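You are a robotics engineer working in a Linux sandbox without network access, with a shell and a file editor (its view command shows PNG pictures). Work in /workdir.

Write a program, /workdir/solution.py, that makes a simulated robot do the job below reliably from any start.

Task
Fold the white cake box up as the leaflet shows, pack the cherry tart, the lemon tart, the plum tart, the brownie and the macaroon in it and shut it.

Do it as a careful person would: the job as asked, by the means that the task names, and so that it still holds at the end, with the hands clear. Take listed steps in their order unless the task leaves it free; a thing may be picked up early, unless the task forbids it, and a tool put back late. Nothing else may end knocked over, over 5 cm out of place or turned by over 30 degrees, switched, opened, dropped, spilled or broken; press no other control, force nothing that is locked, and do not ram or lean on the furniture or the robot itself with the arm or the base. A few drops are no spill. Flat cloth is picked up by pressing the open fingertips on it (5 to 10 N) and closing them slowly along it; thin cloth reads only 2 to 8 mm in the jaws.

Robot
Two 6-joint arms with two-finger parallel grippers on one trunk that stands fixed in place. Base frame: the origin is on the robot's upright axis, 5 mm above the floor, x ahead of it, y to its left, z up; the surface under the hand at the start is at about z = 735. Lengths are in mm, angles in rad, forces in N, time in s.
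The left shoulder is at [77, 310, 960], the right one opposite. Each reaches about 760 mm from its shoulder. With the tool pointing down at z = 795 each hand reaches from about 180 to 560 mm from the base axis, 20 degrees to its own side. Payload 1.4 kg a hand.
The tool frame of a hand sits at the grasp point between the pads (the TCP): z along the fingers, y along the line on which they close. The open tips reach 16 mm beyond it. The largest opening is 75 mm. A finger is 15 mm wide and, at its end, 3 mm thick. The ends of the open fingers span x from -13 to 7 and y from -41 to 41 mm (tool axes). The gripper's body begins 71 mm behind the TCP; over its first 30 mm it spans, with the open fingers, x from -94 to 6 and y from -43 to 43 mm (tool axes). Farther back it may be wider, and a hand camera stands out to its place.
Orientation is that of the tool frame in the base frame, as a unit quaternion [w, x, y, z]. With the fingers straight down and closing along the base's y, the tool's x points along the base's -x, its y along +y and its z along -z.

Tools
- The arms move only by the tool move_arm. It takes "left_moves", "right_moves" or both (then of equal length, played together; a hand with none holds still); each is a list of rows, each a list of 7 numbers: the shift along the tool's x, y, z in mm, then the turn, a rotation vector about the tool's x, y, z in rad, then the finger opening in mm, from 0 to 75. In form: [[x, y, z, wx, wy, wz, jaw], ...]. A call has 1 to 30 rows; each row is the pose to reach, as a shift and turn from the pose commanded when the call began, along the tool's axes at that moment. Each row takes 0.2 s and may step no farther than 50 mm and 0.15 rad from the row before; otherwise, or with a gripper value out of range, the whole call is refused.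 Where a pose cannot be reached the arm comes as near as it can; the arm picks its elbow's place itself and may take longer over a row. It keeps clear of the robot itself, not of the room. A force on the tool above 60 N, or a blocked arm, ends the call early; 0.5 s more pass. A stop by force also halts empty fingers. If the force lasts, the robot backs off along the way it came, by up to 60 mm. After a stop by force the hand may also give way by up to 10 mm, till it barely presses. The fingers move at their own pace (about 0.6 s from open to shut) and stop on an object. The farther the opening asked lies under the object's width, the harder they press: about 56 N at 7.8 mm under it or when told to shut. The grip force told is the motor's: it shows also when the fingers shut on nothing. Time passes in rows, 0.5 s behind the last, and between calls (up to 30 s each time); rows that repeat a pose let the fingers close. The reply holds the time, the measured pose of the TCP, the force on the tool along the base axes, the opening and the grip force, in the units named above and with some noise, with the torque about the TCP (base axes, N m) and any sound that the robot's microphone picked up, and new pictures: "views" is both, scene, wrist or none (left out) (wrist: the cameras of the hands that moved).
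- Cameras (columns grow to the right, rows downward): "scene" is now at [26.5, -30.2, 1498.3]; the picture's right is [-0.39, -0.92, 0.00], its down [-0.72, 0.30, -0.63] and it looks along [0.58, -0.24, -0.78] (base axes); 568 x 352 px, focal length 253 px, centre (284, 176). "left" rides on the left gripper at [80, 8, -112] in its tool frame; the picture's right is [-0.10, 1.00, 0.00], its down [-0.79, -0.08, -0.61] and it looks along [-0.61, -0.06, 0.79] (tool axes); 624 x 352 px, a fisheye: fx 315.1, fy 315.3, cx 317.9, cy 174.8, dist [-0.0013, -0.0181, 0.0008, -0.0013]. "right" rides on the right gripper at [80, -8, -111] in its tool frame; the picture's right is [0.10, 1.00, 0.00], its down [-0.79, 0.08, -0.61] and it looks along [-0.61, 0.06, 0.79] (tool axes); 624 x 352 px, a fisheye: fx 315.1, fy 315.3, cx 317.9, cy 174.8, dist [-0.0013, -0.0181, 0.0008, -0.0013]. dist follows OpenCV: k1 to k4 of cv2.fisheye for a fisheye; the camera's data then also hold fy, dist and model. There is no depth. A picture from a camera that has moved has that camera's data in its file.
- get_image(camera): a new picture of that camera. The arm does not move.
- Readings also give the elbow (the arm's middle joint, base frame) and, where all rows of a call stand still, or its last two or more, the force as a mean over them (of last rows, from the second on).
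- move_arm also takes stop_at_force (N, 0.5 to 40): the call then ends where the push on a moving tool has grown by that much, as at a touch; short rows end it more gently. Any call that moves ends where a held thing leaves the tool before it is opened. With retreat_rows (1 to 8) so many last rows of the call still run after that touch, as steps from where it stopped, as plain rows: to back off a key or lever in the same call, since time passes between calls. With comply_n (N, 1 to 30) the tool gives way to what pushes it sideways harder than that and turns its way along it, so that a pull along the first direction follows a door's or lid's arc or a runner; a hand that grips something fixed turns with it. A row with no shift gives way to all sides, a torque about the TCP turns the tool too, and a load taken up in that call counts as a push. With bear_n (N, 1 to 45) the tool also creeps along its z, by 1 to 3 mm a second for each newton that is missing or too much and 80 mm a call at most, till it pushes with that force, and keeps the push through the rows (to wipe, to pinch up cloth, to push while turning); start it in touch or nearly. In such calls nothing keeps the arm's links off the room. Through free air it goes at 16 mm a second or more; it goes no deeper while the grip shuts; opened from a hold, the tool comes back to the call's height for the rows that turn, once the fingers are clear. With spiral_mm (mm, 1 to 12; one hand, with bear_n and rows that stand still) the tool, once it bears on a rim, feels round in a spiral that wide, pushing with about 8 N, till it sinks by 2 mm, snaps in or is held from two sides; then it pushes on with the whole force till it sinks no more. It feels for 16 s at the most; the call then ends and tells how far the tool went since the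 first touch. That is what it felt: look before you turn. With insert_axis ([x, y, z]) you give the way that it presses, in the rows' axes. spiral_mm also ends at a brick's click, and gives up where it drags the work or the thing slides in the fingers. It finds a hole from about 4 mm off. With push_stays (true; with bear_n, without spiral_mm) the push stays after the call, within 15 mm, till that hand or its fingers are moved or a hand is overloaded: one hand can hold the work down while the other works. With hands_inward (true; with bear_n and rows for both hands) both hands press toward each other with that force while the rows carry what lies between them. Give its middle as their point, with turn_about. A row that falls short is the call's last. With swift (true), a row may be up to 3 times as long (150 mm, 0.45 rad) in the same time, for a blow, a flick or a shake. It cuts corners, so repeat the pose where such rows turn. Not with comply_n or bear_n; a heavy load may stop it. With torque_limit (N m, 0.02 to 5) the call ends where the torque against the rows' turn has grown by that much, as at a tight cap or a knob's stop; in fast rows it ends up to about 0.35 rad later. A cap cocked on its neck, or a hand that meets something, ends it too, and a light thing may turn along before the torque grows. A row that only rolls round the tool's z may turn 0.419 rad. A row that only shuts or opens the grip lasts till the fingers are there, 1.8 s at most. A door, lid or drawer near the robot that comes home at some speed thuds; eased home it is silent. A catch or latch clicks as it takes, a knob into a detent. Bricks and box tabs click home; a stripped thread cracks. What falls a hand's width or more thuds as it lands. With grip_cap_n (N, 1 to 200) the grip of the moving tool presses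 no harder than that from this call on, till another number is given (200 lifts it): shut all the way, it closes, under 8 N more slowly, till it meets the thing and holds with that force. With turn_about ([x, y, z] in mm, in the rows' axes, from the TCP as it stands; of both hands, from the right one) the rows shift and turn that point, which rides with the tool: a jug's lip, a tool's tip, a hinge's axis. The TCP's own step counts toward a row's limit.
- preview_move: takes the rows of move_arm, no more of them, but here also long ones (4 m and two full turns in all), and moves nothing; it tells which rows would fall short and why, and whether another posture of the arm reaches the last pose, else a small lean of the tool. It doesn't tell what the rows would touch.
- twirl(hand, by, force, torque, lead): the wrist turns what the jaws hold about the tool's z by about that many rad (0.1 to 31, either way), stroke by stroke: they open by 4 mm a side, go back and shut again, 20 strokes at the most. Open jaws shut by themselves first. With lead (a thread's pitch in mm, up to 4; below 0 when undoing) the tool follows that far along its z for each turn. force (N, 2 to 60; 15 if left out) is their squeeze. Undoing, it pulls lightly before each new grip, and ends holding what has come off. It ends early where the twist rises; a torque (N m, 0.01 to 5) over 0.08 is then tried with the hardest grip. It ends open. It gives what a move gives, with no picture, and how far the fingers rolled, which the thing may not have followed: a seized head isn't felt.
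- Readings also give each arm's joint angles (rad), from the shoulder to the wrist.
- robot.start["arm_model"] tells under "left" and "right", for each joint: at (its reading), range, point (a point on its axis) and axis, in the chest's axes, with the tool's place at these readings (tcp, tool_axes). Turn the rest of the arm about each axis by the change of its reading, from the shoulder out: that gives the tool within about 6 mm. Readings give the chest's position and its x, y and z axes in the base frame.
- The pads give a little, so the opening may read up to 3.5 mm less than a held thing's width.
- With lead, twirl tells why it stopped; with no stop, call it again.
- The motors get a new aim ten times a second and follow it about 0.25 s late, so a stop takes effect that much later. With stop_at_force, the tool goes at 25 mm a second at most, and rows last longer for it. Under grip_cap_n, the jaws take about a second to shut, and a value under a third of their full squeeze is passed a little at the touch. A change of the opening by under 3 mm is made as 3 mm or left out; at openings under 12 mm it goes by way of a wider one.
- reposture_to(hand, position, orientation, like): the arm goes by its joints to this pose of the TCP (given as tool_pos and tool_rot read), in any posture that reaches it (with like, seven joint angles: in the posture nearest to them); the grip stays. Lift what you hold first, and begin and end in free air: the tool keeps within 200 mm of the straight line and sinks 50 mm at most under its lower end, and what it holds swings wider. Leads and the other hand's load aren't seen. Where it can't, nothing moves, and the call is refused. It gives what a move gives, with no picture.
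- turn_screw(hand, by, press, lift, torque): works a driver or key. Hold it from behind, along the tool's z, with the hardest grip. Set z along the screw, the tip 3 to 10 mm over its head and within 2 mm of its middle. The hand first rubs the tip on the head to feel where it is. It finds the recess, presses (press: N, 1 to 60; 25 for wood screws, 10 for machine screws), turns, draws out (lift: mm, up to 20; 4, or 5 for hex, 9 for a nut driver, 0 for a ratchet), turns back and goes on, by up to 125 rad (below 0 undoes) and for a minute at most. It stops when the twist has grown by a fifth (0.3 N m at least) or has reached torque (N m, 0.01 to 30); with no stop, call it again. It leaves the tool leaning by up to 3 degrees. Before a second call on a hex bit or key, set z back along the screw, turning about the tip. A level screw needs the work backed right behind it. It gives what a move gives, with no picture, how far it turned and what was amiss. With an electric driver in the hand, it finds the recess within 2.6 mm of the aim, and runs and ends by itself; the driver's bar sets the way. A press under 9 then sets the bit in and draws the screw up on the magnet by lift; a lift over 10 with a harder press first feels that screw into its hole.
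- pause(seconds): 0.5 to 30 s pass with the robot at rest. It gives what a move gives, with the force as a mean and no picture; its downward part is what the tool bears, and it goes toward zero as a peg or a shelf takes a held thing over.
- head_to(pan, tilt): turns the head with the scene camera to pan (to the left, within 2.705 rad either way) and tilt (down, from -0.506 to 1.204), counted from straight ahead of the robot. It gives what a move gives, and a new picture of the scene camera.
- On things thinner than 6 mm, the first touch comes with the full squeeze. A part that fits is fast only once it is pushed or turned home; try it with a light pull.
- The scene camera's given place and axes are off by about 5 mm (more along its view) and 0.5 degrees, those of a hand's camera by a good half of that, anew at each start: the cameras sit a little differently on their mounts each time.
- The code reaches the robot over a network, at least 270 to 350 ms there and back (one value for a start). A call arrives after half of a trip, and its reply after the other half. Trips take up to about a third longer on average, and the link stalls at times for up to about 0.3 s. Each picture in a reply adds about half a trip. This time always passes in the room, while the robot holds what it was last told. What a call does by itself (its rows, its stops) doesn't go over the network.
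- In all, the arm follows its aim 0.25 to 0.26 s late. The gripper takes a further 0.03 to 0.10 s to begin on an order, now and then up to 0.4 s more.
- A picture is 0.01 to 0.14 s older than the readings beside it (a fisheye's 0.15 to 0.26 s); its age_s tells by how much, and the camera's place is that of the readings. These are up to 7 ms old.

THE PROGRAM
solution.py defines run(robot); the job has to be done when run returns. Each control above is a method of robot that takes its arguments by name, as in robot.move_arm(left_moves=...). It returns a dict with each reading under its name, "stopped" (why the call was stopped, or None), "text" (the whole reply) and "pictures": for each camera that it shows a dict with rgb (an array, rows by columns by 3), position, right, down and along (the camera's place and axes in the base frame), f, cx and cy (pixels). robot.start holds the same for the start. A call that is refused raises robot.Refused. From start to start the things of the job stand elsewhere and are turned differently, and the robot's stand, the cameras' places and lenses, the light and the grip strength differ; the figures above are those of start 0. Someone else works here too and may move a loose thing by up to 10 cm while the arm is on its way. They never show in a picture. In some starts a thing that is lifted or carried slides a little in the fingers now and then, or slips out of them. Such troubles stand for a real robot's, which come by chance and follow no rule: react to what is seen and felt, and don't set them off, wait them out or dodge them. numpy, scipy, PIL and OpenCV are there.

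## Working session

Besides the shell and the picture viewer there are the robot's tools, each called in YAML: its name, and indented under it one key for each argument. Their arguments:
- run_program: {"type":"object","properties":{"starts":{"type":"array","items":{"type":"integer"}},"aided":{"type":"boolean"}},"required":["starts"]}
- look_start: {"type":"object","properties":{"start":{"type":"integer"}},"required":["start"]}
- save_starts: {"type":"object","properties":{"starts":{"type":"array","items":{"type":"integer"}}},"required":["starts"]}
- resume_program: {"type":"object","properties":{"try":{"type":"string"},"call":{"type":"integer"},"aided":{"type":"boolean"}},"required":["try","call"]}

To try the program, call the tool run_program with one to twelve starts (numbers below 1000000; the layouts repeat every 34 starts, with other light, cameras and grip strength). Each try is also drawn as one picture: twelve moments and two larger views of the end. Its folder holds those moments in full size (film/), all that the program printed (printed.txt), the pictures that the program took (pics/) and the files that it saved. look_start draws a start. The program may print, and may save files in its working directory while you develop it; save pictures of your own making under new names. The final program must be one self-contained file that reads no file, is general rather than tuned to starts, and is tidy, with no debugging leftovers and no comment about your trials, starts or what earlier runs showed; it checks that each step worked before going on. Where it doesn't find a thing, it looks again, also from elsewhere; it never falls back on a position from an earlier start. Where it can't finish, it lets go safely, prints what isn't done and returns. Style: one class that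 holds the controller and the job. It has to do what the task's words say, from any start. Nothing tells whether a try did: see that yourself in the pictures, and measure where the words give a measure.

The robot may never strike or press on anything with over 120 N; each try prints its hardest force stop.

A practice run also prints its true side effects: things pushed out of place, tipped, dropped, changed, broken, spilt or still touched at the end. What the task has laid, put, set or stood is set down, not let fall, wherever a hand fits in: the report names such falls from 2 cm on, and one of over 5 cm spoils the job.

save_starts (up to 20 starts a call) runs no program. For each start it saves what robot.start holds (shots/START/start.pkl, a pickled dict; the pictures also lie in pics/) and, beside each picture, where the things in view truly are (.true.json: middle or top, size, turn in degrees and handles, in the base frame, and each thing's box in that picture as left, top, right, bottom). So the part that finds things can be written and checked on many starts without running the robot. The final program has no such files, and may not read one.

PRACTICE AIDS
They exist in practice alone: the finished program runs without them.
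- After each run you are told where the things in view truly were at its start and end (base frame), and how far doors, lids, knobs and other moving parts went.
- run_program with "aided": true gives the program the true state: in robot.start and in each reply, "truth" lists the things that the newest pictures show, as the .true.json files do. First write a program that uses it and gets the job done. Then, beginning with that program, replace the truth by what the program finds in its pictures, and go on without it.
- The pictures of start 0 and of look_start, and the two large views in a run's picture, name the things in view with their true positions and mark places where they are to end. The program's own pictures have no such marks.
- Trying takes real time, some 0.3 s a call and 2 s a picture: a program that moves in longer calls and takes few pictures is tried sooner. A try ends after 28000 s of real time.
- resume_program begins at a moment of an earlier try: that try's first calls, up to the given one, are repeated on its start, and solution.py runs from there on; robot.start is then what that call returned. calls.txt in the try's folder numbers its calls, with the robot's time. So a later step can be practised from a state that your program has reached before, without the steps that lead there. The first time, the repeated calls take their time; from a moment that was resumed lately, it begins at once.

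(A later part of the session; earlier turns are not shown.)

```bash
cd /workdir && cat dev/exp_shut.py && echo ------- && cat dev/exp_tuck.py && echo ------- && cat dev/exp_roll.py && echo ------ && cat dev/exp_click.py && echo ----- && cat dev/exp.py && echo ---- && cat dev/fake.py && cat dev/logs.py dev/lp.py dev/ortho.py
```

```text
def earways(s,name,st,end,tilt=0):
    su,sv=np.sign(PANELS[name][1]); side=PANELS[name][0]
    def at(inset,dv,out,z=12): return s.astride(s.crease(side,-su*sv*(83.2+dv)),st,inset,tilt,float(inset+out),z)
    P=np.array([(-16,36,28),(2,36,10),(20,30,10),(33,5,9),(28,-18,4),(end-1.5,-28,1.5)])
    fine=lambda P:np.linspace(P[:-1],P[1:],4,axis=1)[:,1:].reshape(-1,3)
    return at(*P[0],60),[at(*P[0])]+[at(*p) for p in fine(P)],[at(*p) for p in fine(np.array([P[-1],(30,-24,1),(52,-20,1)]))]+[at(52,-20,10),at(52,-20,10,60)]
def lift(s):
    Dev.quiet=True; sync(s); h='right'; go=partial(goh,s,h)
    for name,f in(('bearR',1),('bearL',-1)):
        st=Stance(h,f,0,20-10*f); above,sweep,away=earways(s,name,st,8); print(name,s.room(h,[above]+sweep[::4]+away[-1:],np.zeros((0,3))))
        r=s.travel(h,above.pose,above.jaw,hold=2,views='wrist'); sync(s,r); above,sweep,away=earways(s,name,st,8)
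        go('half',*sweep[:10]); go('pinch',*sweep[10:],grip=10,hold=5); print('   w',s.reading['right_gripper_width'],s.tangles()); go('away',*away,grip=200); print('  ',s.tangles())
    sync(s)
    p=partial(wingway,s,'wingR',1,35,a=86)
    s.travel(h,p(0,30,45).pose,30)
    go('pinch',p(0,30),p(0,0),hold=4,grip=40)
    for a,b in((0,58),): go('lift',*[p(b,0) for b in np.linspace(a,b,7)])
    print('clear',s.clearance(h,s.goal[h],np.zeros((0,3))))
    go('lower',*[p(b,0) for b in np.linspace(58,30,5)])
    go('open',p(30,24),p(30,24),p(30,24,50),grip=200,hold=2)
    sync(s); print('released',s.ncall)
def spiral(s):
    h='right'; go=partial(goh,s,h); s.loosen(back=(12,1),lid=(-2,1))
    st=Stance(h,-1,0,20); q=partial(pushway,s,st); b,l=s.angle('back'),s.angle('lid')
    for t in(-50,-60,-70): print(t,[round(s.ease(h,q(b,l,d,t))) for b,l,d in((10,0,190),(10,0,150),(45,30,150),(70,10,20),(90,0,-8))])
    s.travel(h,q(b,l,190,-60,off=28).pose,0)
    go('under',q(b,l,148,-60,off=18),q(b,l,148,-60))
    go('arc',*[q(*x,148,-60) for x in np.linspace([b,l],[50,22],6)])
    go('slide',*[q(*x,-60) for x in np.linspace([50,22,148],[68,8,10],6)])
    go('push',*[q(*x,-60) for x in np.linspace([68,8,10],[90,5,-6],6)],q(90,5,-6,-60,f=4))
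    go('back',q(50,5,10,-60),q(40,5,120,-60,off=15))
ITEMS=(('cherry tart',46,(-30,36)),('lemon tart',46,(30,36)),('plum tart',46,(-55,-26)),('brownie',40,(0,-26)),('macaroon',42,(55,-26)))
def grasp(p,heading,pitch,jaw):
    R=about(UP,heading)@about([0,1,0],pitch)@np.diag([1.,-1,-1]); return Way(pose(R,p)@pose(p=-TIP+[0,0,5]),float(jaw))
def pack(s):
    Dev.quiet=True; sync(s); h='left'
    w=s.goal[h]; s.move(left=[w._replace(push=w.push/5),Way(w.pose),Way(pose(p=[-20,40,90])@w.pose)],right=[pushway(s,Stance('right',-1,0,20),40,0,150,-60,30,off=40)],speed=100)
    for name,width,uv in ITEMS:
        t=s.truth[name]; p=np.array([*t['centre'][:2],t['foot_top_z'][0]+12]); hd=(t['yaw']-135)%90+135 if name=='brownie' else 180
        q=apply(s.box(),[*uv,3+12]); g=lambda p,z,hd,jaw: grasp(p+z*UP,hd,25,jaw)
        r=s.travel(h,g(p,60,hd,66).pose,66,hold=2,views='wrist')
        t=s.truth[name]; p[:2]=t['centre'][:2]; hd=(t['yaw']-135)%90+135 if name=='brownie' else 180
        r=s.move(left=[g(p,60,hd,66),g(p,30,hd,66)],speed=80,hold=1,views='wrist'); print('  low',s.truth[name]['centre']); p[:2]=s.truth[name]['centre'][:2]
        r=s.move(left=[g(p,30,hd,66),g(p,0,hd,66)],speed=80,hold=1); r=s.move(left=[g(p,0,hd,0)],hold=8,grip=2.5,views='wrist'); print(s.ncall,name,r['left_gripper_width'],r['left_grasp_force'],s.truth[name]['centre'],p)
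        r=s.move(left=[g(p,48,hd,0),g(q,57,160,0)],speed=120,hold=1,views='wrist')
        r=s.move(left=[g(q,8,160,0),g(q,-1,160,0)._replace(speed=25)],speed=80,hold=1,views='wrist'); print('   down',r['left_gripper_width'],s.truth[name]['centre'],q,r['left_ft_force'])
        r=s.move(left=[g(q,0,160,width+12)]*5+[g(q,70,160,width+12)],speed=100,hold=1,views='wrist'); print('   left',s.truth[name]['centre'],s.truth[name]['tilt'],s.tbox())
    print('packed',s.ncall)

def shut(s):
    sync(s); h='right'; go=partial(goh,s,h); gl=partial(goh,s,'left')
    if FAKE(s): s.loosen(back=(35,1),lid=(0,1))
    F=s.crease('front',0)
    tip=lambda sz,force=(0,0),lean=45: tipway(F,1,8,0,sz,lean,0,force)
    def g(tag,*w,**k): gl(tag,*w,**k); where(s,'left',F,'   ')
    r=s.travel('left',tip((-25,60)).pose,0,hold=2,views='wrist'); sync(s,r); F=s.crease('front',0)
    g('post',tip((-12,24)),tip((-2,24)),grip=200)
    B=s.crease('back',0); b,l=s.angle('back'),s.angle('lid')
    up=lambda p,lean=60,force=(0,0): tipway(B,-1,12,-1,(-p[0],p[1]),lean,75,force)
    low=lambda p,lean=60,force=(0,0): tipway(B,-1,12,1,(-p[0],p[1]),lean,75,force)
    go('touch',up(190*E(b-8)))
    go('arc',*[up(r*E(a)) for r,a in np.linspace((190,b-8),(170,62),6)],*[up(r*E(a)) for r,a in np.linspace((170,62),(80,90),6)])
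    go('over',low((18,8),force=(1.5,0)),low((2,5),force=(2,-1.5)),low((2,2),force=(2,-4))._replace(speed=30),low((2,2),force=(2,-18))); where(s,h,B,'back')
    g('seat',tip((3,24),(2.5,0)))
    g('look',tip((-10,26)),tip((-30,70)),tip((-20,125))); sync(s,s.reading); print('ready',s.ncall)
    if FAKE(s): s.loosen(back=(90,1),lid=(60,1))
    F=s.crease('front',0); phi=180-s.angle('back')-s.angle('lid'); f=s.angle('flap')
    def L(phi,f,r=20,off=0): return np.array([173+41*np.cos(np.radians(s.angle('back'))),42.5])+163*D(phi)+r*D(phi-f)+(1.5+off)*D(phi-f+90)
    g('touch',tip(L(phi,f,off=12)),tip(L(phi,f)))
    g('bend',tip(L(20,85),(2,-1.2)),tip((15,66),(3,-1.2)))
    g('down',tip((15,45),(3,-1.5)))
    go('roll',*[low((2,2),a,(2,-18)) for a in (55,50,45,41)])
    g('leave',tip((4,50)),tip((-5,60)),tip((0,90)))
    g('home',tip((30,90)),tip((30,45)),tip((30,43),(0,-4)))
    g('off',tip((30,46)),tip((-20,110)),hold=5)
    go('off',low((2,2),41),low((30,80),45),low((90,130),45),hold=10)
    s.call('pause',seconds=20); go('end',low((90,130),45))
def exp(s):
    Dev.quiet=True; shut(s)
-------
def exp(s):
    Dev.quiet=True; h='right'; go=partial(goh,s,h); gl=partial(goh,s,'left')
    old=s.x.copy(); s.x[[0,1,5]]=419,-73,np.pi; B=s.crease('back',0); s.x=old
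    sync(s); F=s.crease('front',0)
    tip=lambda sz,force=(0,0),lean=45: tipway(F,1,8,0,sz,lean,0,force)
    def g(tag,*w,**k): gl(tag,*w,**k); where(s,'left',F,'   ')
    low=lambda p,lean=60,force=(0,0): tipway(B,-1,12,1,(-p[0],p[1]),lean,75,force)
    g('bend',tip((15,66),(3,-1.2)))
    g('down',tip((15,45),(3,-1.5)))
    go('roll',*[low((2,2),a,(2,-18)) for a in (55,50,45,41)])
    g('leave',tip((4,50)),tip((-5,60)),tip((0,90)))
    g('home',tip((30,90)),tip((30,45)),tip((30,43),(0,-4)))
    g('off',tip((30,46)),tip((-20,110)),hold=5)
    go('off',low((2,2),41),low((30,80),45),low((90,130),45),hold=10)
    s.call('pause',seconds=20); go('end',low((90,130),45))
-------
def rollover(s):
    R=Stance('right',1,0,0); best=[]
    pts=s.obstacles(False)
    for ur,ul in ((50,-45),):
      for pr in (0,12):
        for pl in (0,12,-12):
          for fl in (1,-1):
            sr=Stance('right',1,-ur,pr); sl=Stance('left',fl,-ul,pl)
            ar=partial(s.astride,s.crease('front',sr.along),sr,34); al=partial(s.astride,s.crease('front',sl.along)@pose(about(UP,180),[0,0,-CARD]),sl,6)
            o=ar(38,52,press=PRESS)
            if s.ease('right',o)<0: continue
            best.append((round(s.room('left',[al(56,75,40),al(56,75,press=20),al(32,47,press=20),al(15,20,press=20)],pts,o)),sr,sl))
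    best.sort(key=lambda b:-b[0]); print(*best[:4],sep='\n'); _,sr,sl=best[0]
    s.travel('left',PARK['left']); ar=s.bend('front',sr,93,stay=True); w=s.reading['right_gripper_width']; print(s.ncall,'front held',s.tangles(),w,s.reading['right_grasp_force'])
    return sr,sl
def roll2(s,sl):
    h='left'; sync(s)
    if FAKE(s): s.loosen(front=(91,1),top=(70,1))
    al=lambda *a,**k: s.astride(s.crease('front',sl.along)@pose(about(UP,180),[0,0,-CARD]),sl,*a,**k)
    r=s.travel(h,al(60,56,75,40).pose,75,hold=2,views='wrist'); sync(s,r); print('above',s.ncall)
    def go(tag,*ways,**k):
        r=s.move(**{h:list(ways)},speed=k.pop('speed',45),hold=k.pop('hold',1),views='wrist',**k); where(s,h,s.crease('front'),tag)
    go('land',al(6,56,75,8),al(6,56,75,-1)._replace(speed=30),al(6,56,75,press=20),speed=80)
    P=[(56,75),(48,67),(40,57),(32,47),(25,37),(18,27),(15,20)]
    for a,b in zip(P,P[1:]): go(f'roll {b}',*[al(6,*p,press=20) for p in np.linspace(a,b,4)[1:]],grip=13)
    go('pinch',al(3,15,3,press=4),hold=4,grip=13)
    go('pinch',al(3,15,3,press=4),hold=4,grip=30)
    go('open',al(3,15,35,press=0),al(8,15,35,10),al(45,30,35,70),grip=200)
    w=s.goal['right']; r=s.move(right=[w._replace(jaw=75.)]*3+[Way(w.pose),Way(pose(p=[0,0,80])@w.pose)],grip=200,speed=80,hold=2,views='wrist'); print(s.tangles())
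def exp(s):
    Dev.quiet=True; sync(s)
    sr,sl=Stance('right',1,-50,12),Stance('left',-1,45,0)
    s.bend('front',sr,84,stay=True); print(s.ncall,'front held',s.tangles(),s.reading['right_gripper_width'],s.goal['right'].jaw,s.reading['right_grasp_force']); where(s,'right',s.crease('front'),'R')
    roll2(s,sl)
------
def exp(s):
    Dev.quiet=True; sync(s); h='right'
    s.travel('left',PARK['left'])
    C=s.crease('front',0)
    def w(z,lean,jaw,f=0):
        M=C@pose(about([1,0,0],-lean),[0,-3.4,z])@pose(np.diag([-1,1,-1.]))@pose(p=-TIP); return Way(M,float(jaw),np.r_[0,0,-f,0,0,0.])
    def go(tag,*ways,**k):
        r=s.move(**{h:list(ways)},speed=k.pop('speed',45),hold=k.pop('hold',3),views='wrist',**k); where(s,h,s.crease('front'),tag); print('      ',[s.truth[n]['now'] for n in('front','top','inner')])
    r=s.travel(h,w(65,0,40).pose,40,hold=2,views='wrist'); sync(s,r); C=s.crease('front',0)
    go('down',w(8,0,40)); print('at',s.ncall)
    go('pinch',w(8,0,0),hold=5,grip=200)
    go('press',w(8,0,0,20))
    go('in',w(8,-8,0,20))
    go('out',w(8,6,0,20))
    go('open',w(8,0,0),w(8,0,40),w(8,0,40),w(70,0,40))
-----
def park(s):
    ways={}
    for h in HANDS:
        a,b=s.joints(h),s.solve(h,PARK[h]); ways[h]=[Way(s.forward(h,q+s.x[OFFSETS[h]])[0],75.) for q in np.linspace(a,b,12)]
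    s.move(**ways,speed=250)
def exp(s):
    Dev.quiet=True; s.truth_init(); park(s)
    r=s.call('head_to',pan=-.15,tilt=1.0)
    for h in ('right','left'):
        calib(s,h)
        if h=='right': s.travel(h,PARK[h])
    for name,d in (('lemon tart',260),('brownie',170),('macaroon',170)):
        try: s.travel('left',s.vantage('left',np.array(s.truth[name]['centre']),d),66,hold=2,views='wrist')
        except Trouble as e: print(e)
----
"""kinematic stand-in for the robot, to catch slips in the code before a real try"""
import sys,pickle,copy; sys.path.insert(0,'/workdir'); sys.path.insert(0,'/workdir/dev')
import numpy as np, json, os
import solution as S
class Fake:
    class Refused(Exception): pass
    fake=True
    def __init__(s,n):
        s.start=pickle.load(open(f'/workdir/shots/{n}/start.pkl','rb'))
        s.start['truth']=[t for c in('scene','left','right') for t in json.load(open(f'/workdir/shots/{n}/pics/000_{c}.true.json'))['things']]
        s.r={k:v for k,v in s.start.items() if k!='pictures'}; s.k=S.CakeBoxPacker(s); s.T={h:s.k.forward(h,s.k.aim[h])[0] for h in S.HANDS}; s.a=dict(s.k.aim); s.r['t']=0.
        if hasattr(S,'STATE'):
            import base64,zlib; st=pickle.loads(zlib.decompress(base64.b64decode(S.STATE))); s.r=dict(st['reading'],text='',stopped=None); s.T={h:s.k.forward(h,st['aim'][h])[0] for h in S.HANDS}; s.a=dict(st['aim'])
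    def rep(s): return {**s.r,'pictures':{}}
    def move_arm(s,views=None,**kw):
        for h in S.HANDS:
            rows=kw.get(h+'_moves')
            if not rows: continue
            assert len(rows)<=30; prev=np.eye(4); n=len(rows)
            for r in rows:
                M=S.pose(S.rotation(r[3:6]),r[:3]); g=S.gap(prev,M); prev=M
                assert np.linalg.norm(g[:3])<=50 and np.linalg.norm(g[3:])<=.15,g
                assert 0<=r[6]<=75
                S.SPAN+=[[-.06],[.06]]; q=s.k.solve(h,s.T[h]@M); S.SPAN-=[[-.06],[.06]]
                assert q is not None; s.a[h]=np.clip(s.a[h],q-S.JOINT_LAG,q+S.JOINT_LAG)
            s.T[h]=s.T[h]@M; s.r[h+'_joint angles']=np.insert(s.a[h],2,0).tolist(); s.r[h+'_tool_pos']=s.k.forward(h,s.a[h])[0][:3,3].tolist(); s.r[h+'_gripper_width']=r[6]
        s.r['t']+=n*.2+.9
        return s.rep()
    def __getattr__(s,n): return lambda **k: s.rep()
if __name__=='__main__':
    os.chdir('/tmp')
    for a in sys.argv[1:]:
        f=Fake(int(a)); S.run(f); print('== start',a,'time',round(f.r['t']))
import sys,pickle,glob,copy; sys.path.insert(0,'/workdir'); sys.path.insert(0,'/workdir/dev')
import numpy as np, cv2
from PIL import Image
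def load(run): return pickle.load(open(f'/workdir/runs/{run}/log.pkl','rb'))
def runs(pat): return sorted(p.split('/')[-2] for p in glob.glob(f'/workdir/runs/{pat}/log.pkl'))
def sheet(ims,cols,out='/tmp/a.png',k=1,labels=None):
    ims=[cv2.resize(np.ascontiguousarray(i if i.ndim==3 else np.dstack([i]*3)).astype(np.uint8),(int(ims[0].shape[1]*k),int(ims[0].shape[0]*k)),interpolation=cv2.INTER_AREA if k<=1 else cv2.INTER_CUBIC) for i in ims]
    for i,l in zip(ims,labels or []): cv2.putText(i,str(l),(3,14),0,.5,(255,255,0),1)
    while len(ims)%cols: ims.append(ims[0]*0)
    Image.fromarray(np.vstack([np.hstack(ims[i:i+cols]) for i in range(0,len(ims),cols)])).save(out)
"""lp.py run out cols scale cam:call ... : pictures from a run's log"""
import sys,pickle,numpy as np,cv2
from PIL import Image
run,out,cols,k=sys.argv[1],sys.argv[2],int(sys.argv[3]),float(sys.argv[4])
L=pickle.load(open(f'/workdir/runs/{run}/log.pkl','rb')); ims=[]
by={(e['n'] if e else 0):r for _,r,e in L}
want=sys.argv[5:] or [f'{c}:{n}' for n,r in by.items() for c in r.get('pictures',{})]
for a in want:
    c,n=a.split(':'); 
    for m in (range(int(n.split('-')[0]),int(n.split('-')[1])+1) if '-' in n else [int(n)]):
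      for cc,p in by.get(m,{}).get('pictures',{}).items():
        if cc.startswith(c):
            im=cv2.resize(p['rgb'],(int(624*k),int(352*k)),interpolation=cv2.INTER_CUBIC if k>1 else cv2.INTER_AREA); cv2.putText(im,f'{cc[0]}{m}',(4,16),0,.55,(255,255,0),2); ims.append(im)
while len(ims)%cols: ims.append(ims[0]*0)
Image.fromarray(np.vstack([np.hstack(ims[i:i+cols]) for i in range(0,len(ims),cols)])).save(out)
import sys,pickle,json; sys.path.insert(0,'/workdir'); sys.path.insert(0,'/workdir/dev')
import numpy as np, cv2, solution as S
from fake import Fake
ims=[]
for n in map(int,sys.argv[1:]):
    s=S.Dev(Fake(n)); s.truth_init(); z=s.x[2]; k=4.
    X,Y=np.meshgrid(np.arange(1050,50,-k),np.arange(650,-800,-k),indexing='ij'); P=np.stack([X,Y,X*0+z],-1)
    im=np.zeros(X.shape+(3,),np.uint8)
    for c in ('left','right','scene'):
        pic=s.robot.start['pictures'][c]; L=S.apply(S.inverse(s.camera(c,pic)),P); uv=S.project(pic,L)
        ok=(S.unit(L)[...,2]>.45)&(uv[...,0]>0)&(uv[...,1]>0)&(uv[...,0]<pic['rgb'].shape[1])&(uv[...,1]<351)&(S.sample(s.hidden(c,pic),uv)==0)
        im[ok]=S.sample(pic['rgb'],uv)[ok]
    px=lambda p:(int((650-p[1])/k),int((1050-p[0])/k))
    for name in S.NAMES: cv2.polylines(im,[np.array([px(p) for p in S.apply(s.box(),np.c_[S.PANELS[name][3],np.zeros(len(S.PANELS[name][3]))])])],True,(255,0,255))
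    for y,c in ((300,(255,255,0)),(-300,(0,255,255))): cv2.circle(im,px((60,y)),int(500/k),c)
    cv2.putText(im,str(n),(3,15),0,.6,(255,255,0),2); ims.append(im)
while len(ims)%4: ims.append(im*0)
cv2.imwrite('/tmp/o.png',np.vstack([np.hstack(ims[i:i+4]) for i in range(0,len(ims),4)])[...,::-1])
```

```bash
cd /workdir && ls runs | tail -40 | tr '\n' ' '; du -sh runs; python3 -c "
import json
t=json.load(open('shots/5/pics/000_scene.true.json'))
for x in (t if isinstance(t,list) else t.get('things',t)): print(x)
"; ls shots/5 shots/5/pics
```

```text
022_start18 023_start20 024_start5 025_start5 026_start5 027_start5 028_start5 029_start5 030_start5 031_start5 032_start5 033_start5 034_start5 035_start5 036_start5 037_start5 038_start5 039_start5 040_start5 041_start5 042_start5 043_start5 044_start5 045_start5 046_start5 047_start5 048_start5 049_start5 050_start34 050_start35 050_start36 050_start37 050_start38 050_start39 050_start40 050_start41 050_start42 050_start43 050_start44 050_start45 1.3G	runs
{'name': 'white cake box', 'centre': [427.0, -176.0, 751.0], 'size': [193.0, 173.0, 3.0], 'yaw': -161.0, 'tilt': 0, 'foot_top_z': [750.0, 753.0], 'box': [305, 152, 381, 211]}
{'name': 'cherry tart', 'centre': [368.0, 200.0, 773.0], 'size': [46.0, 46.0, 22.0], 'yaw': 180.0, 'tilt': 0, 'foot_top_z': [762.0, 783.0], 'box': [197, 181, 214, 198]}
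{'name': 'white cake box inside', 'top': [427.0, -177.0, 753.0], 'size': [166.0, 136.0], 'yaw': -161.0}
{'name': 'lemon tart', 'centre': [448.0, 199.0, 773.0], 'size': [46.0, 46.0, 22.0], 'yaw': -143.0, 'tilt': 0, 'foot_top_z': [762.0, 783.0], 'box': [200, 157, 217, 173]}
{'name': 'plum tart', 'centre': [528.0, 198.0, 773.0], 'size': [46.0, 46.0, 22.0], 'yaw': -106.0, 'tilt': 0, 'foot_top_z': [762.0, 783.0], 'box': [204, 134, 220, 150]}
{'name': 'brownie', 'centre': [403.0, 125.0, 774.0], 'size': [40.0, 40.0, 24.0], 'yaw': -172.0, 'tilt': 0, 'foot_top_z': [762.0, 786.0], 'box': [226, 170, 242, 187]}
{'name': 'macaroon', 'centre': [493.0, 124.0, 774.0], 'size': [42.0, 42.0, 25.0], 'yaw': 180.0, 'tilt': 0, 'foot_top_z': [762.0, 787.0], 'box': [229, 145, 244, 159]}
{'name': 'white cake box right front ear', 'centre': [281.0, -111.0, 751.0], 'handles': [[278.0, -91.0, 751.0]], 'moves': 'turns', 'axis': [0.95, 0.33, 0.0], 'pivot': [288.0, -136.0, 751.0], 'now': 0.0, 'shut_open': [90.0, 0.0], 'box': [309, 212, 333, 228]}
{'name': 'white cake box wall top', 'centre': [384.0, -52.0, 751.0], 'moves': 'turns', 'axis': [0.95, 0.33, 0.0], 'pivot': [385.0, -55.0, 751.0], 'now': -0.0, 'shut_open': [90.0, 0.0], 'box': [285, 160, 311, 216]}
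{'name': 'white cake box inner wall', 'centre': [376.0, -30.0, 751.0], 'handles': [[372.0, -18.0, 751.0]], 'moves': 'turns', 'axis': [0.95, 0.33, 0.0], 'pivot': [383.0, -49.0, 751.0], 'now': 0.0, 'shut_open': [90.0, 0.0], 'box': [273, 160, 309, 220]}
{'name': 'white cake box front wall', 'centre': [392.0, -74.0, 751.0], 'moves': 'turns', 'axis': [0.95, 0.33, 0.0], 'pivot': [398.0, -94.0, 751.0], 'now': -0.0, 'shut_open': [90.0, 0.0], 'box': [286, 157, 326, 217]}
{'name': 'white cake box right side', 'centre': [316.0, -214.0, 751.0], 'moves': 'turns', 'axis': [-0.33, 0.95, 0.0], 'pivot': [336.0, -207.0, 751.0], 'now': 0.0, 'shut_open': [90.0, 0.0], 'box': [327, 191, 388, 224]}
{'name': 'white cake box right back ear', 'centre': [351.0, -315.0, 751.0], 'handles': [[361.0, -330.0, 751.0]], 'moves': 'turns', 'axis': [-0.95, -0.33, 0.0], 'pivot': [343.0, -293.0, 751.0], 'now': 0.0, 'shut_open': [90.0, 0.0], 'box': [381, 187, 401, 203]}
{'name': 'white cake box left front ear', 'centre': [502.0, -35.0, 751.0], 'handles': [[487.0, -19.0, 751.0]], 'moves': 'turns', 'axis': [0.95, 0.33, 0.0], 'pivot': [511.0, -59.0, 751.0], 'now': 0.0, 'shut_open': [90.0, 0.0], 'box': [280, 146, 293, 159]}
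{'name': 'white cake box back wall', 'centre': [462.0, -277.0, 751.0], 'moves': 'turns', 'axis': [-0.95, -0.33, 0.0], 'pivot': [455.0, -258.0, 751.0], 'now': -0.0, 'shut_open': [90.0, 0.0], 'box': [364, 138, 394, 191]}
{'name': 'white cake box left side', 'centre': [537.0, -138.0, 751.0], 'moves': 'turns', 'axis': [0.33, -0.95, 0.0], 'pivot': [518.0, -144.0, 751.0], 'now': 0.0, 'shut_open': [90.0, 0.0], 'box': [304, 142, 309, 153]}
shots/5:
pics
start.pkl

shots/5/pics:
000_left.json
000_left.png
000_left.true.json
000_right.json
000_right.png
000_right.true.json
000_scene.json
000_scene.png
000_scene.true.json
```

```bash
cd /workdir && rm -f /tmp/*.png && cat > /tmp/a.py <<'E'
import sys; sys.path.insert(0,'/workdir/dev')
from logs import *
ims=[];lab=[]
for r in runs('050*'):
    L=load(r)
    for n,rep,e in L:
        if n=='head_to': ims.append(rep['pictures']['scene']['rgb']); lab.append(r)
sheet(ims,3,'/tmp/a.png',1,lab)
E
python3 /tmp/a.py; for i in 024 025 026 027 028 029 030 031 032 033 034 035; do echo == $i; head -c 1500 runs/${i}_start5/printed.txt | cut -c1-170 | head -8; done
```

```text
== 024
tips True [-0.4 -1.2  1.9]
sideR choice [(np.float64(28.475347838732574), -1, -50), (np.float64(18.836550782969994), -1, -25)]
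   K 2.18 balance [(-3.5, 0.88), (-2.7, 0.64), (-2.3, 0.06), (-2.7, 0.74), (-2.5, 0.52)]
 10 roll to 47[0.96] Mx -0.07: in [-28.2   6.3] out [27.7 32.5] tilt 25.2 pitch 1.6 w 61.7 g 14.9 F [ 0.1  1.8 29. ] sideR=47 
    -> sideR=20 box[425, -177, 752] y-161 t0
 13 roll to 65[0.90] Mx -0.08: in [-26.1   6.2] out [23.9 29.6] tilt 25.1 pitch 1.0 w 55.2 g 9.4 F [-2.4  2.3 28.6] sideR=62 
    -> sideR=29 box[425, -177, 752] y-161 t0
 16 roll to 92[0.62] Mx 0.21: in [-27.2   6.1] out [ 4.7 26.5] tilt 32.6 pitch 0.7 w 37.9 g 1.1 F [-2.2 -3.4 27.1] sideR=98 
== 025
bearL [(60, -1, 12), (60, -1, 22), (60, -1, 2)]
   fit [125.9 153.7] box [ 406.5 -170.6  749.4] -155.8
70 bearL at sideR=62 bearR=58 sideL=82 fearL=54 bearL=104 box[408, -172, 751] y-156 t0 w 10.1 g 0.1 [-1.5  0.3 16. ]
   fit [152. 197.] box [ 406.5 -172.8  749.4] -151.8
   -> sideR=62 bearR=58 sideL=76 fearL=54 bearL=54 box[403, -178, 752] y-151 t0
inner choice [(np.float64(44.45806626799805), 1, 0), (-1000.0, -1, 0)]
   K 0.60 balance [(-3.5, 0.28)]
 74 roll to 49[0.37] Mx -0.00: in [-30.8   2.4] out [25.8 28.7] tilt 24.9 pitch 1.4 w 62.4 g 10.4 F [-2.7  0.3 27.9] top=30 inner=15 sideR=62 fearR=61 bearR=58 sideL=76 f
== 026
  inset 26
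86 top L 45 from 18 to 71 jaw 57: out [-21.2  32.4] in [25.4  2.7] w 55.2 g 10.8 F [-1.1 -0.2 26.5] top=61 inner=13 sideR=62 fearR=61 bearR=58 sideL=76 fearL=54 box[403, 
   fit [128.8 157.8] box [ 402.9 -175.2  749.4] -151.1
    -> front=0 top=28 inner=0 fearR=61 fearL=54 sideR=62 sideL=76 box[403, -176, 752] y-151 t0
  inset 32
89 top L 45 from 28 to 92 jaw 50: out [-4. 24.] in [30.3  2.3] w 40.5 g 0.0 F [ 2.3  0.7 26.9] top=90 inner=12 sideR=62 fearR=61 sideL=76 fearL=54 bearL=54 box[403, -176,
   fit [119.8 155.8] box [ 404.  -178.6  749.4] -151.1
    -> front=0 top=44 inner=1 fearR=61 fearL=54 sideR=62 sideL=76 box[404, -179, 752] y-151 t0
== 027
   fit [ 33.9 248.6] box [ 404.4 -177.3  749.4] -151.4
  !! stopped 109 stopped in row 7 (right hand): the held thing left the tool; the commanded pose is now the measured one
Traceback (most recent call last):
  File "solution.py", line 750, in run
    try: exp(s)
         ~~~^^^
  File "solution.py", line 857, in exp
    R=axes(s,0,(10,20)); hold(s,'right',(10,45),R,25); print('held',s.ncall)
== 028
   fit [210.6 255.6] box [ 405.  -177.   749.4] -151.0
held 110
   fit [51.4 93.7] box [ 405.2 -177.5  749.4] -150.9
above 112
113 near: out [-25.8  15.5] in [23.6 65.1] w 70.0 g 0.0 F [-0.4 -3.1  0.6] front=40 top=78 sideR=62 fearR=68 bearR=58 fearL=66 bearL=54 box[405, -177, 751] y-151 t0
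114 push 55 3: out [-11.8  26.5] in [36.5 77.3] w 70.1 g 1.2 F [-0.6 -3.1 -3.8] front=62 top=75 sideR=62 fearR=86 bearR=58 fearL=79 bearL=54 box[405, -177, 751] y-151 t0
115 push 72 5: out [-6.3 29.6] in [42.4 80.7] w 70.6 g 2.6 F [ 0.7 -4.1 -3.4] front=74 top=69 sideR=62 fearR=95 bearR=58 fearL=90 bearL=54 box[405, -177, 751] y-151 t0
116 push 90 7: out [ 0.4 30.6] in [49.8 81. ] w 70.6 g 2.8 F [  0.  -10.4  -1.2] front=88 top=60 sideR=62 fearR=111 bearR=58 fearL=106 bearL=54 box[405, -177, 751] y-151 
== 029
tips True [-0.4 -1.2  2. ]
sideR choice (24, 1.25, Stance(hand='right', flip=-1, along=-25, pitch=0))
3-8 sideR plan 58 was 57.6 w 56.7 g 9.2 -> 26 box[425, -177, 752] y-161 t0
8-11 sideR plan 148 was 137.6 w 19.2 g 6.3 -> 76 box[424, -177, 752] y-161 t0
sideL choice (60, 0.0, Stance(hand='right', flip=1, along=0, pitch=0))
11-17 sideL plan 58 was 57.5 w 57.5 g 11.4 -> 26 box[427, -176, 751] y-161 t0
17-20 sideL plan 148 was 88.5 w 36.5 g 8.0 -> 49 box[425, -176, 752] y-161 t0
   fit [138.7 173.7] box [ 426.5 -176.1  749.4] -161.2
== 030
sideL choice (60, 0.0, Stance(hand='right', flip=1, along=0, pitch=0))
23-26 sideL plan 163 was 143.0 w 21.6 g 12.3 -> 83 box[426, -176, 752] y-161 t0
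sideR choice (32, 1.25, Stance(hand='right', flip=-1, along=-25, pitch=0))
26-30 sideR plan 163 was 142.8 w 20.2 g 7.4 -> 83 box[426, -176, 752] y-161 t0
sides 30
fearR choice (49, np.float64(0.0), Stance(hand='right', flip=1, along=0, pitch=0))
35 sideR=82 sideL=83 fearR=67 box[426, -177, 752] y-161 t0
fearL choice (60, np.float64(0.0), Stance(hand='right', flip=1, along=0, pitch=12))
== 031
top choice (60, 0.0, Stance(hand='right', flip=1, along=0, pitch=0))
45-50 top plan 53 was 39.9 w 59.6 g 12.7 -> 15 box[410, -181, 752] y-160 t0
   fit [128. 159.] box [ 409.8 -179.4  749.3] -160.0
50-52 top plan 66 was 54.1 w 57.8 g 8.5 -> 24 box[410, -180, 752] y-160 t0
   fit [138.5 165.5] box [ 410.  -179.2  749.3] -160.0
52-55 top plan 150 was 76.2 w 48.2 g 10.2 -> 31 box[410, -180, 752] y-160 t0
   fit [132.1 163.4] box [ 410.2 -179.3  749.3] -160.0
55-58 top plan 150 was 135.4 w 16.9 g 1.2 -> 74 box[410, -180, 752] y-160 t0
== 032
fearR choice (38, np.float64(0.0), Stance(hand='right', flip=1, along=0, pitch=6))
37 was 148.1 21.1 sideR=80 sideL=83 fearR=77 box[424, -175, 752] y-162 t0
fearL choice (60, np.float64(0.0), Stance(hand='right', flip=1, along=0, pitch=26))
   fit [140.8 166.6] box [ 424.8 -174.5  749.4] -162.0
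43 was 130.3 19.7 sideR=80 sideL=84 fearL=67 box[425, -180, 752] y-162 t0
bearR choice (59, np.float64(0.0), Stance(hand='right', flip=-1, along=0, pitch=6))
49 was 147.4 17.2 sideR=80 sideL=84 bearR=76 box[424, -181, 752] y-162 t0
bearL choice (60, np.float64(0.0), Stance(hand='right', flip=-1, along=0, pitch=26))
== 033
83 front held front=81 top=66 inner=1 sideR=79 fearR=92 bearR=76 sideL=75 fearL=96 56.1 55.81003840673665 0.2
83 R: out [-11.5  31. ] in [36.4  1.8] w 56.1 g 0.2 F [ 1.1 -1.5 27.7] front=81 top=66 inner=1 sideR=79 fearR=92 bearR=76 sideL=75 fearL=96 box[422, -174, 751] y-161 t0
   fit [65.6 87. ] box [ 421.7 -173.9  749.3] -160.9
above 84
85 land: out [-16.5  -9.9] in [27.9 49. ] w 73.8 g 0.0 F [-0.1 -0.7 21.3] front=81 top=69 inner=2 sideR=80 fearR=93 bearR=76 sideL=76 fearL=97 box[422, -174, 751] y-161 t
86 roll (48, 67): out [-15.7  -9.9] in [30.2 37.4] w 65.9 g 0.0 F [-1.4 -0.1 20.3] front=84 top=80 inner=5 sideR=84 fearR=100 bearR=76 sideL=83 fearL=104 box[422, -174, 7
87 roll (40, 57): out [-14.9  -9.4] in [30.8 27. ] w 58.5 g 0.0 F [-0.8 -3.8 21.1] front=84 top=96 inner=8 sideR=91 fearR=100 bearR=76 sideL=92 fearL=102 bearL=66 box[422
88 roll (32, 47): out [-12.   -8.3] in [29.6 17.6] w 48.9 g 2.7 F [-0.9  0.8 15.6] front=86 top=85 inner=42 sideR=92 fearR=94 bearR=76 sideL=89 fearL=89 bearL=66 box[422,
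== 034
front=88 top=98 inner=59 sideR=90 fearR=90 bearR=76 sideL=90 bearL=66
92 roll 10: out [-2.8 -6.1] in [21.3 -1.7] w 24.5 g 9.2 F [ 0.3 -1.5 11.1] front=88 top=97 inner=60 sideR=90 fearR=90 bearR=76 sideL=90 bearL=66 box[422, -167, 751] y-159
Traceback (most recent call last):
  File "solution.py", line 858, in run
    try: exp(s)
         ~~~^^^
  File "solution.py", line 928, in exp
    go('roll 3',al(2,3,17,6),grip=13)
== 035
93 roll 3: out [-1.3  3.4] in [23.5  5.2] w 24.8 g 10.0 F [-4.5 -9.8  0.3] front=88 top=97 inner=60 back=1 sideR=90 bearR=76 sideL=90 bearL=66 box[419, -164, 755] y-159 t
       [88.4, 97.1, 60.1] [389.0, -87.0, 798.0] [393.0, -97.0, 779.0]
94 pinch 13: out [-5.8  8.1] in [19.   8.8] w 24.8 g 10.9 F [1.5 5.  1.1] front=88 top=97 inner=60 back=3 sideR=90 bearR=76 sideL=90 bearL=66 box[418, -160, 757] y-159 t3
       [88.4, 96.9, 60.4] [389.0, -84.0, 802.0] [393.0, -94.0, 783.0]
95 pinch 20: out [-7.2  6.3] in [17.4  6.9] w 24.6 g 16.1 F [-4.3 -9.1  0.9] front=88 top=96 inner=61 back=3 sideR=90 bearR=76 sideL=90 bearL=66 box[418, -159, 756] y-159
       [88.4, 96.4, 61.2] [388.0, -82.0, 800.0] [392.0, -92.0, 781.0]
96 pinch 30: out [-3.8  7.1] in [12.9  7.5] w 16.7 g 27.4 F [-5.1 -9.3  1.1] front=89 top=76 inner=92 back=3 sideR=90 bearR=76 sideL=90 bearL=66 box[419, -162, 756] y-159
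       [88.6, 76.4, 92.5] [390.0, -86.0, 803.0] [392.0, -92.0, 783.0]
```

View /tmp/a.png

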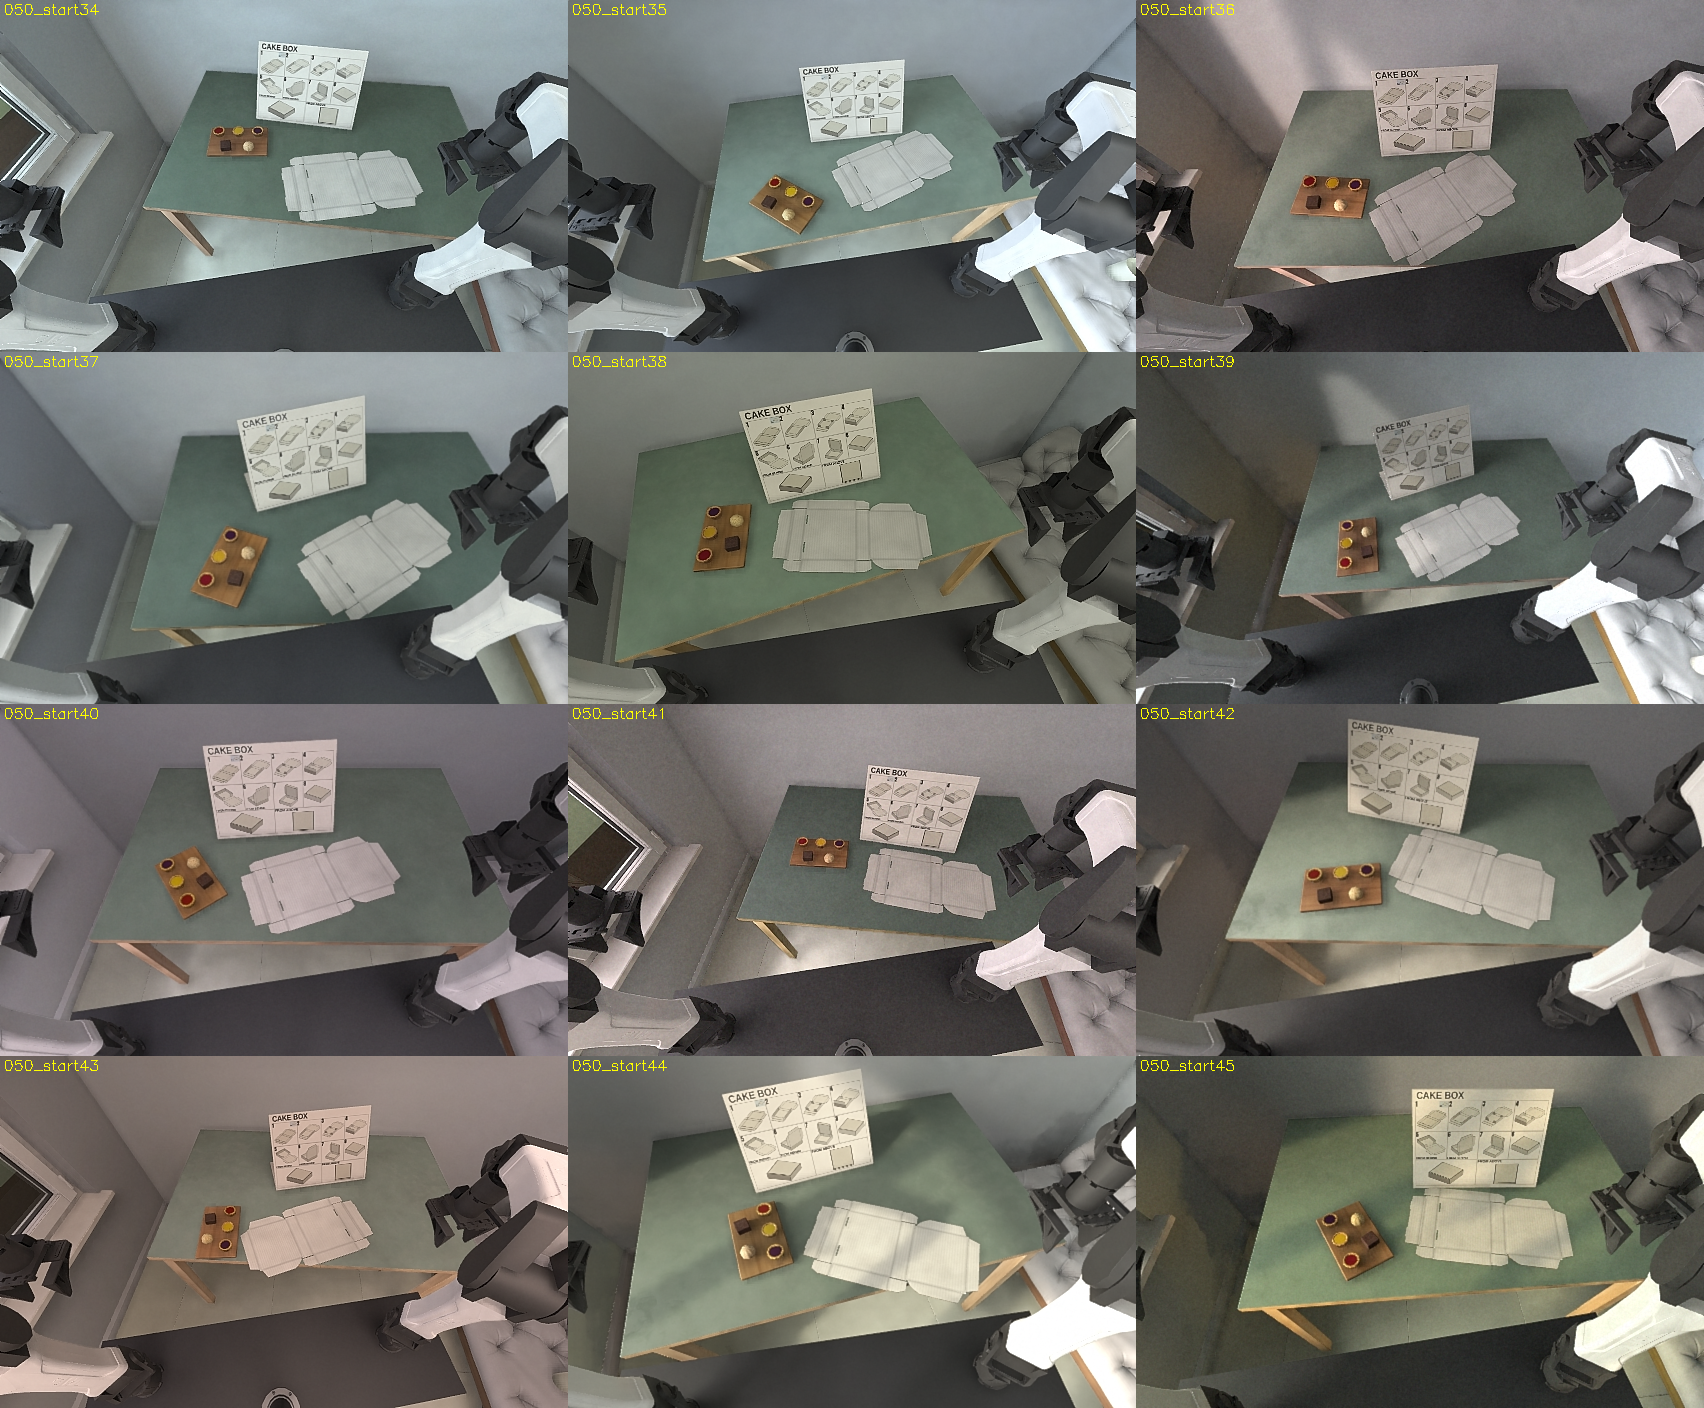

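```bash
cd /workdir && rm -f /tmp/*.png && for i in 036 037 038 039 040 041 042 043 044 045 046 047 048 049; do echo == $i $(python3 - <<E
import pickle
L=pickle.load(open('runs/${i}_start5/log.pkl','rb')); n=[e['n'] for _,_,e in L if e]; print(n[0],n[-1])
E
); done | tr '\n' ' '; grep -h -A6 "^bear" runs/04*_start5/printed.txt | cut -c1-200 | tail -16; cat runs/038_start5/printed.txt | cut -c1-160 | head -30
cat > /tmp/a.py <<'E'
import sys; sys.path.insert(0,'/workdir/dev')
from logs import *
ims=[];lab=[]
for run,ns in (('030_start5',(26,30)),('032_start5',(37,43,49)),('031_start5',(50,55,58))):
    by={(e['n'] if e else 0):r for _,r,e in load(run)}
    for n in ns:
        for c,p in by[n]['pictures'].items(): ims.append(p['rgb']); lab.append(f'{run[:3]} {n}')
sheet(ims,3,'/tmp/a.png',1,lab)
E
python3 /tmp/a.py
```

```text
== 036 100 108 == 037 108 164 == 038 120 160 == 039 147 161 == 040 1 31 == 041 159 169 == 042 169 200 == 043 200 214 == 044 200 214 == 045 136 211 == 046 159 215 == 047 207 216 == 048 202 219 == 049 211 220 bearR 24.779913373614498
   fit [101.4 140.3] box [418.7 -71.6 749.2] -179.9
147 half off [4.  2.8 0.5] F [1.5 1.8 0.6] back=0 lid=-0 flap=57 wingL=87 wingR=88 bearL=65 bearR=114 box[419, -72, 751] y-180 t0
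148 pinch off [-0.1  1.7 -1.2] F [-1.7 -0.8  0.2] back=0 lid=-0 flap=57 wingL=87 wingR=88 bearL=65 bearR=172 box[419, -72, 751] y-180 t0
   w 8.4 front=89 top=83 inner=96 sideR=89 fearR=90 bearR=172 sideL=88 bearL=65
149 away off [ 0.8  0.1 -0.9] F [-1.8 -1.  -1.4] back=0 lid=-0 flap=57 wingL=87 wingR=88 bearL=65 bearR=92 box[419, -72, 751] y-180 t0
   front=89 top=83 inner=96 sideR=89 fearR=90 bearR=92 sideL=88 bearL=65
bearL 18.05219024368234
   fit [119.4 237.1] box [419.2 -71.6 749.2] -180.1
151 half off [ 1.3  1.9 -3.4] F [ 0.3  0.7 -2.7] back=0 lid=-0 flap=57 wingL=87 wingR=88 bearL=96 bearR=92 box[419, -72, 751] y-180 t0
152 pinch off [-0.8  2.7  0.5] F [-1.8  0.9 -0.6] back=0 lid=-0 flap=57 wingL=87 wingR=88 bearL=172 bearR=92 box[419, -72, 751] y-180 t0
   w 7.0 front=89 top=83 inner=96 sideR=89 bearR=92 sideL=89 bearL=172 wingL=87
153 away off [ 3.2 -0.5 -3.7] F [ 4.9  0.  -0.9] back=0 lid=-0 flap=57 wingL=87 wingR=88 bearL=91 bearR=92 box[419, -72, 751] y-180 t0
   front=89 top=83 inner=96 sideR=89 bearR=92 sideL=90 fearL=90 bearL=91
wingR choice (47, 4.0, Stance(hand='right', flip=-1, along=0, pitch=12))
119-125 wingR plan 76 was 12.3 w 52.6 g 0.0 -> 13 box[401, -168, 752] y-159 t0
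125-128 wingR plan 158 was 90.8 w 45.9 g 8.9 -> 50 box[402, -168, 752] y-159 t0
128-131 wingR plan 158 was 156.1 w 15.1 g 0.2 -> 88 box[402, -168, 752] y-158 t0
flap choice (60, 0.0, Stance(hand='right', flip=-1, along=0, pitch=0))
   fit [130.2 169.4] box [ 401.6 -168.6  749.3] -158.5
   fit [160.1 220.5] box [ 402.6 -169.5  749.3] -158.4
131-135 flap plan 74 was 23.1 w 52.5 g 0.0 -> 23 box[403, -169, 752] y-158 t0
   fit [137.8 186.4] box [ 403.  -169.7  749.3] -158.3
135-138 flap plan 158 was 156.1 w 16.9 g 0.0 -> 87 box[403, -169, 751] y-158 t0
creased 138
   fit [ 77.8 119. ] box [ 403.  -168.9  749.2] -158.3
   fit [101.6 122. ] box [420.4 -64.1 749.2] 179.9
142 shifted box[420, -64, 752] y180 t0 front=89 top=83 inner=96 sideR=88 fearR=90 bearR=76 sideL=88 bearL=65
held 146
147 pinch off [ 1.7  0.8 -1.2] F [ 1.  -0.4 -0.1] back=0 lid=-0 flap=87 wingL=87 wingR=80 bearL=65 bearR=76 box[420, -64, 751] y180 t0
148 lift off [ 1.5  0.9 -3.6] F [-0.8  0.  -5.5] back=10 lid=5 flap=87 wingL=87 wingR=80 bearL=65 bearR=76 box[420, -64, 751] y180 t0
149 lift off [ 2.5  3.2 -6.4] F [ 1.6  2.2 -6.2] back=12 lid=18 flap=87 wingL=87 wingR=80 bearL=65 bearR=76 box[419, -63, 753] y180 t1
150 lift off [ 9.3 11.5 -9.4] F [ 2.8  6.8 -4.9] back=13 lid=50 flap=87 wingL=87 wingR=81 bearL=65 bearR=76 box[416, -59, 757] y177 t4
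clear 33.10465096374122
151 lower off [ 5.9  1.1 -8.3] F [-2.5 -2.5 -6.5] back=13 lid=16 flap=87 wingL=87 wingR=81 bearL=65 bearR=76 box[418, -61, 752] y178 t1
152 open off [ 1.2 -0.3  0.2] F [ 2.1 -0.5 -1.2] back=0 lid=16 flap=87 wingL=87 wingR=81 bearL=66 bearR=76 box[418, -60, 751] y178 t0
released 152
-50 [175, 172, 189, 205, 199]
-60 [135, 128, 135, 155, 164]
-70 [67, 88, 83, 105, 116]
155 under off [ 2.6 -0.8 -2.8] F [ 0.4 -1.  -0.8] back=0 lid=18 flap=87 wingL=87 wingR=81 bearL=66 bearR=76 box[418, -60, 751] y178 t0
156 arc off [-0.6  2.7 -3.4] F [-1.1  1.5 -1. ] back=0 lid=67 flap=87 wingL=87 wingR=81 bearL=66 bearR=76 box[418, -60, 751] y178 t0
157 slide off [ 0.  -2.2  9.9] F [0.5 1.2 3.3] back=1 lid=114 flap=87 wingL=87 wingR=70 bearL=66 bearR=76 box[418, -60, 751] y178 t0
158 push off [-0.1  2.4 13.4] F [1.4 7.9 6.3] back=2 lid=127 flap=87 wingL=87 wingR=48 bearL=69 bearR=76 box[418, -60, 751] y179 t0
```

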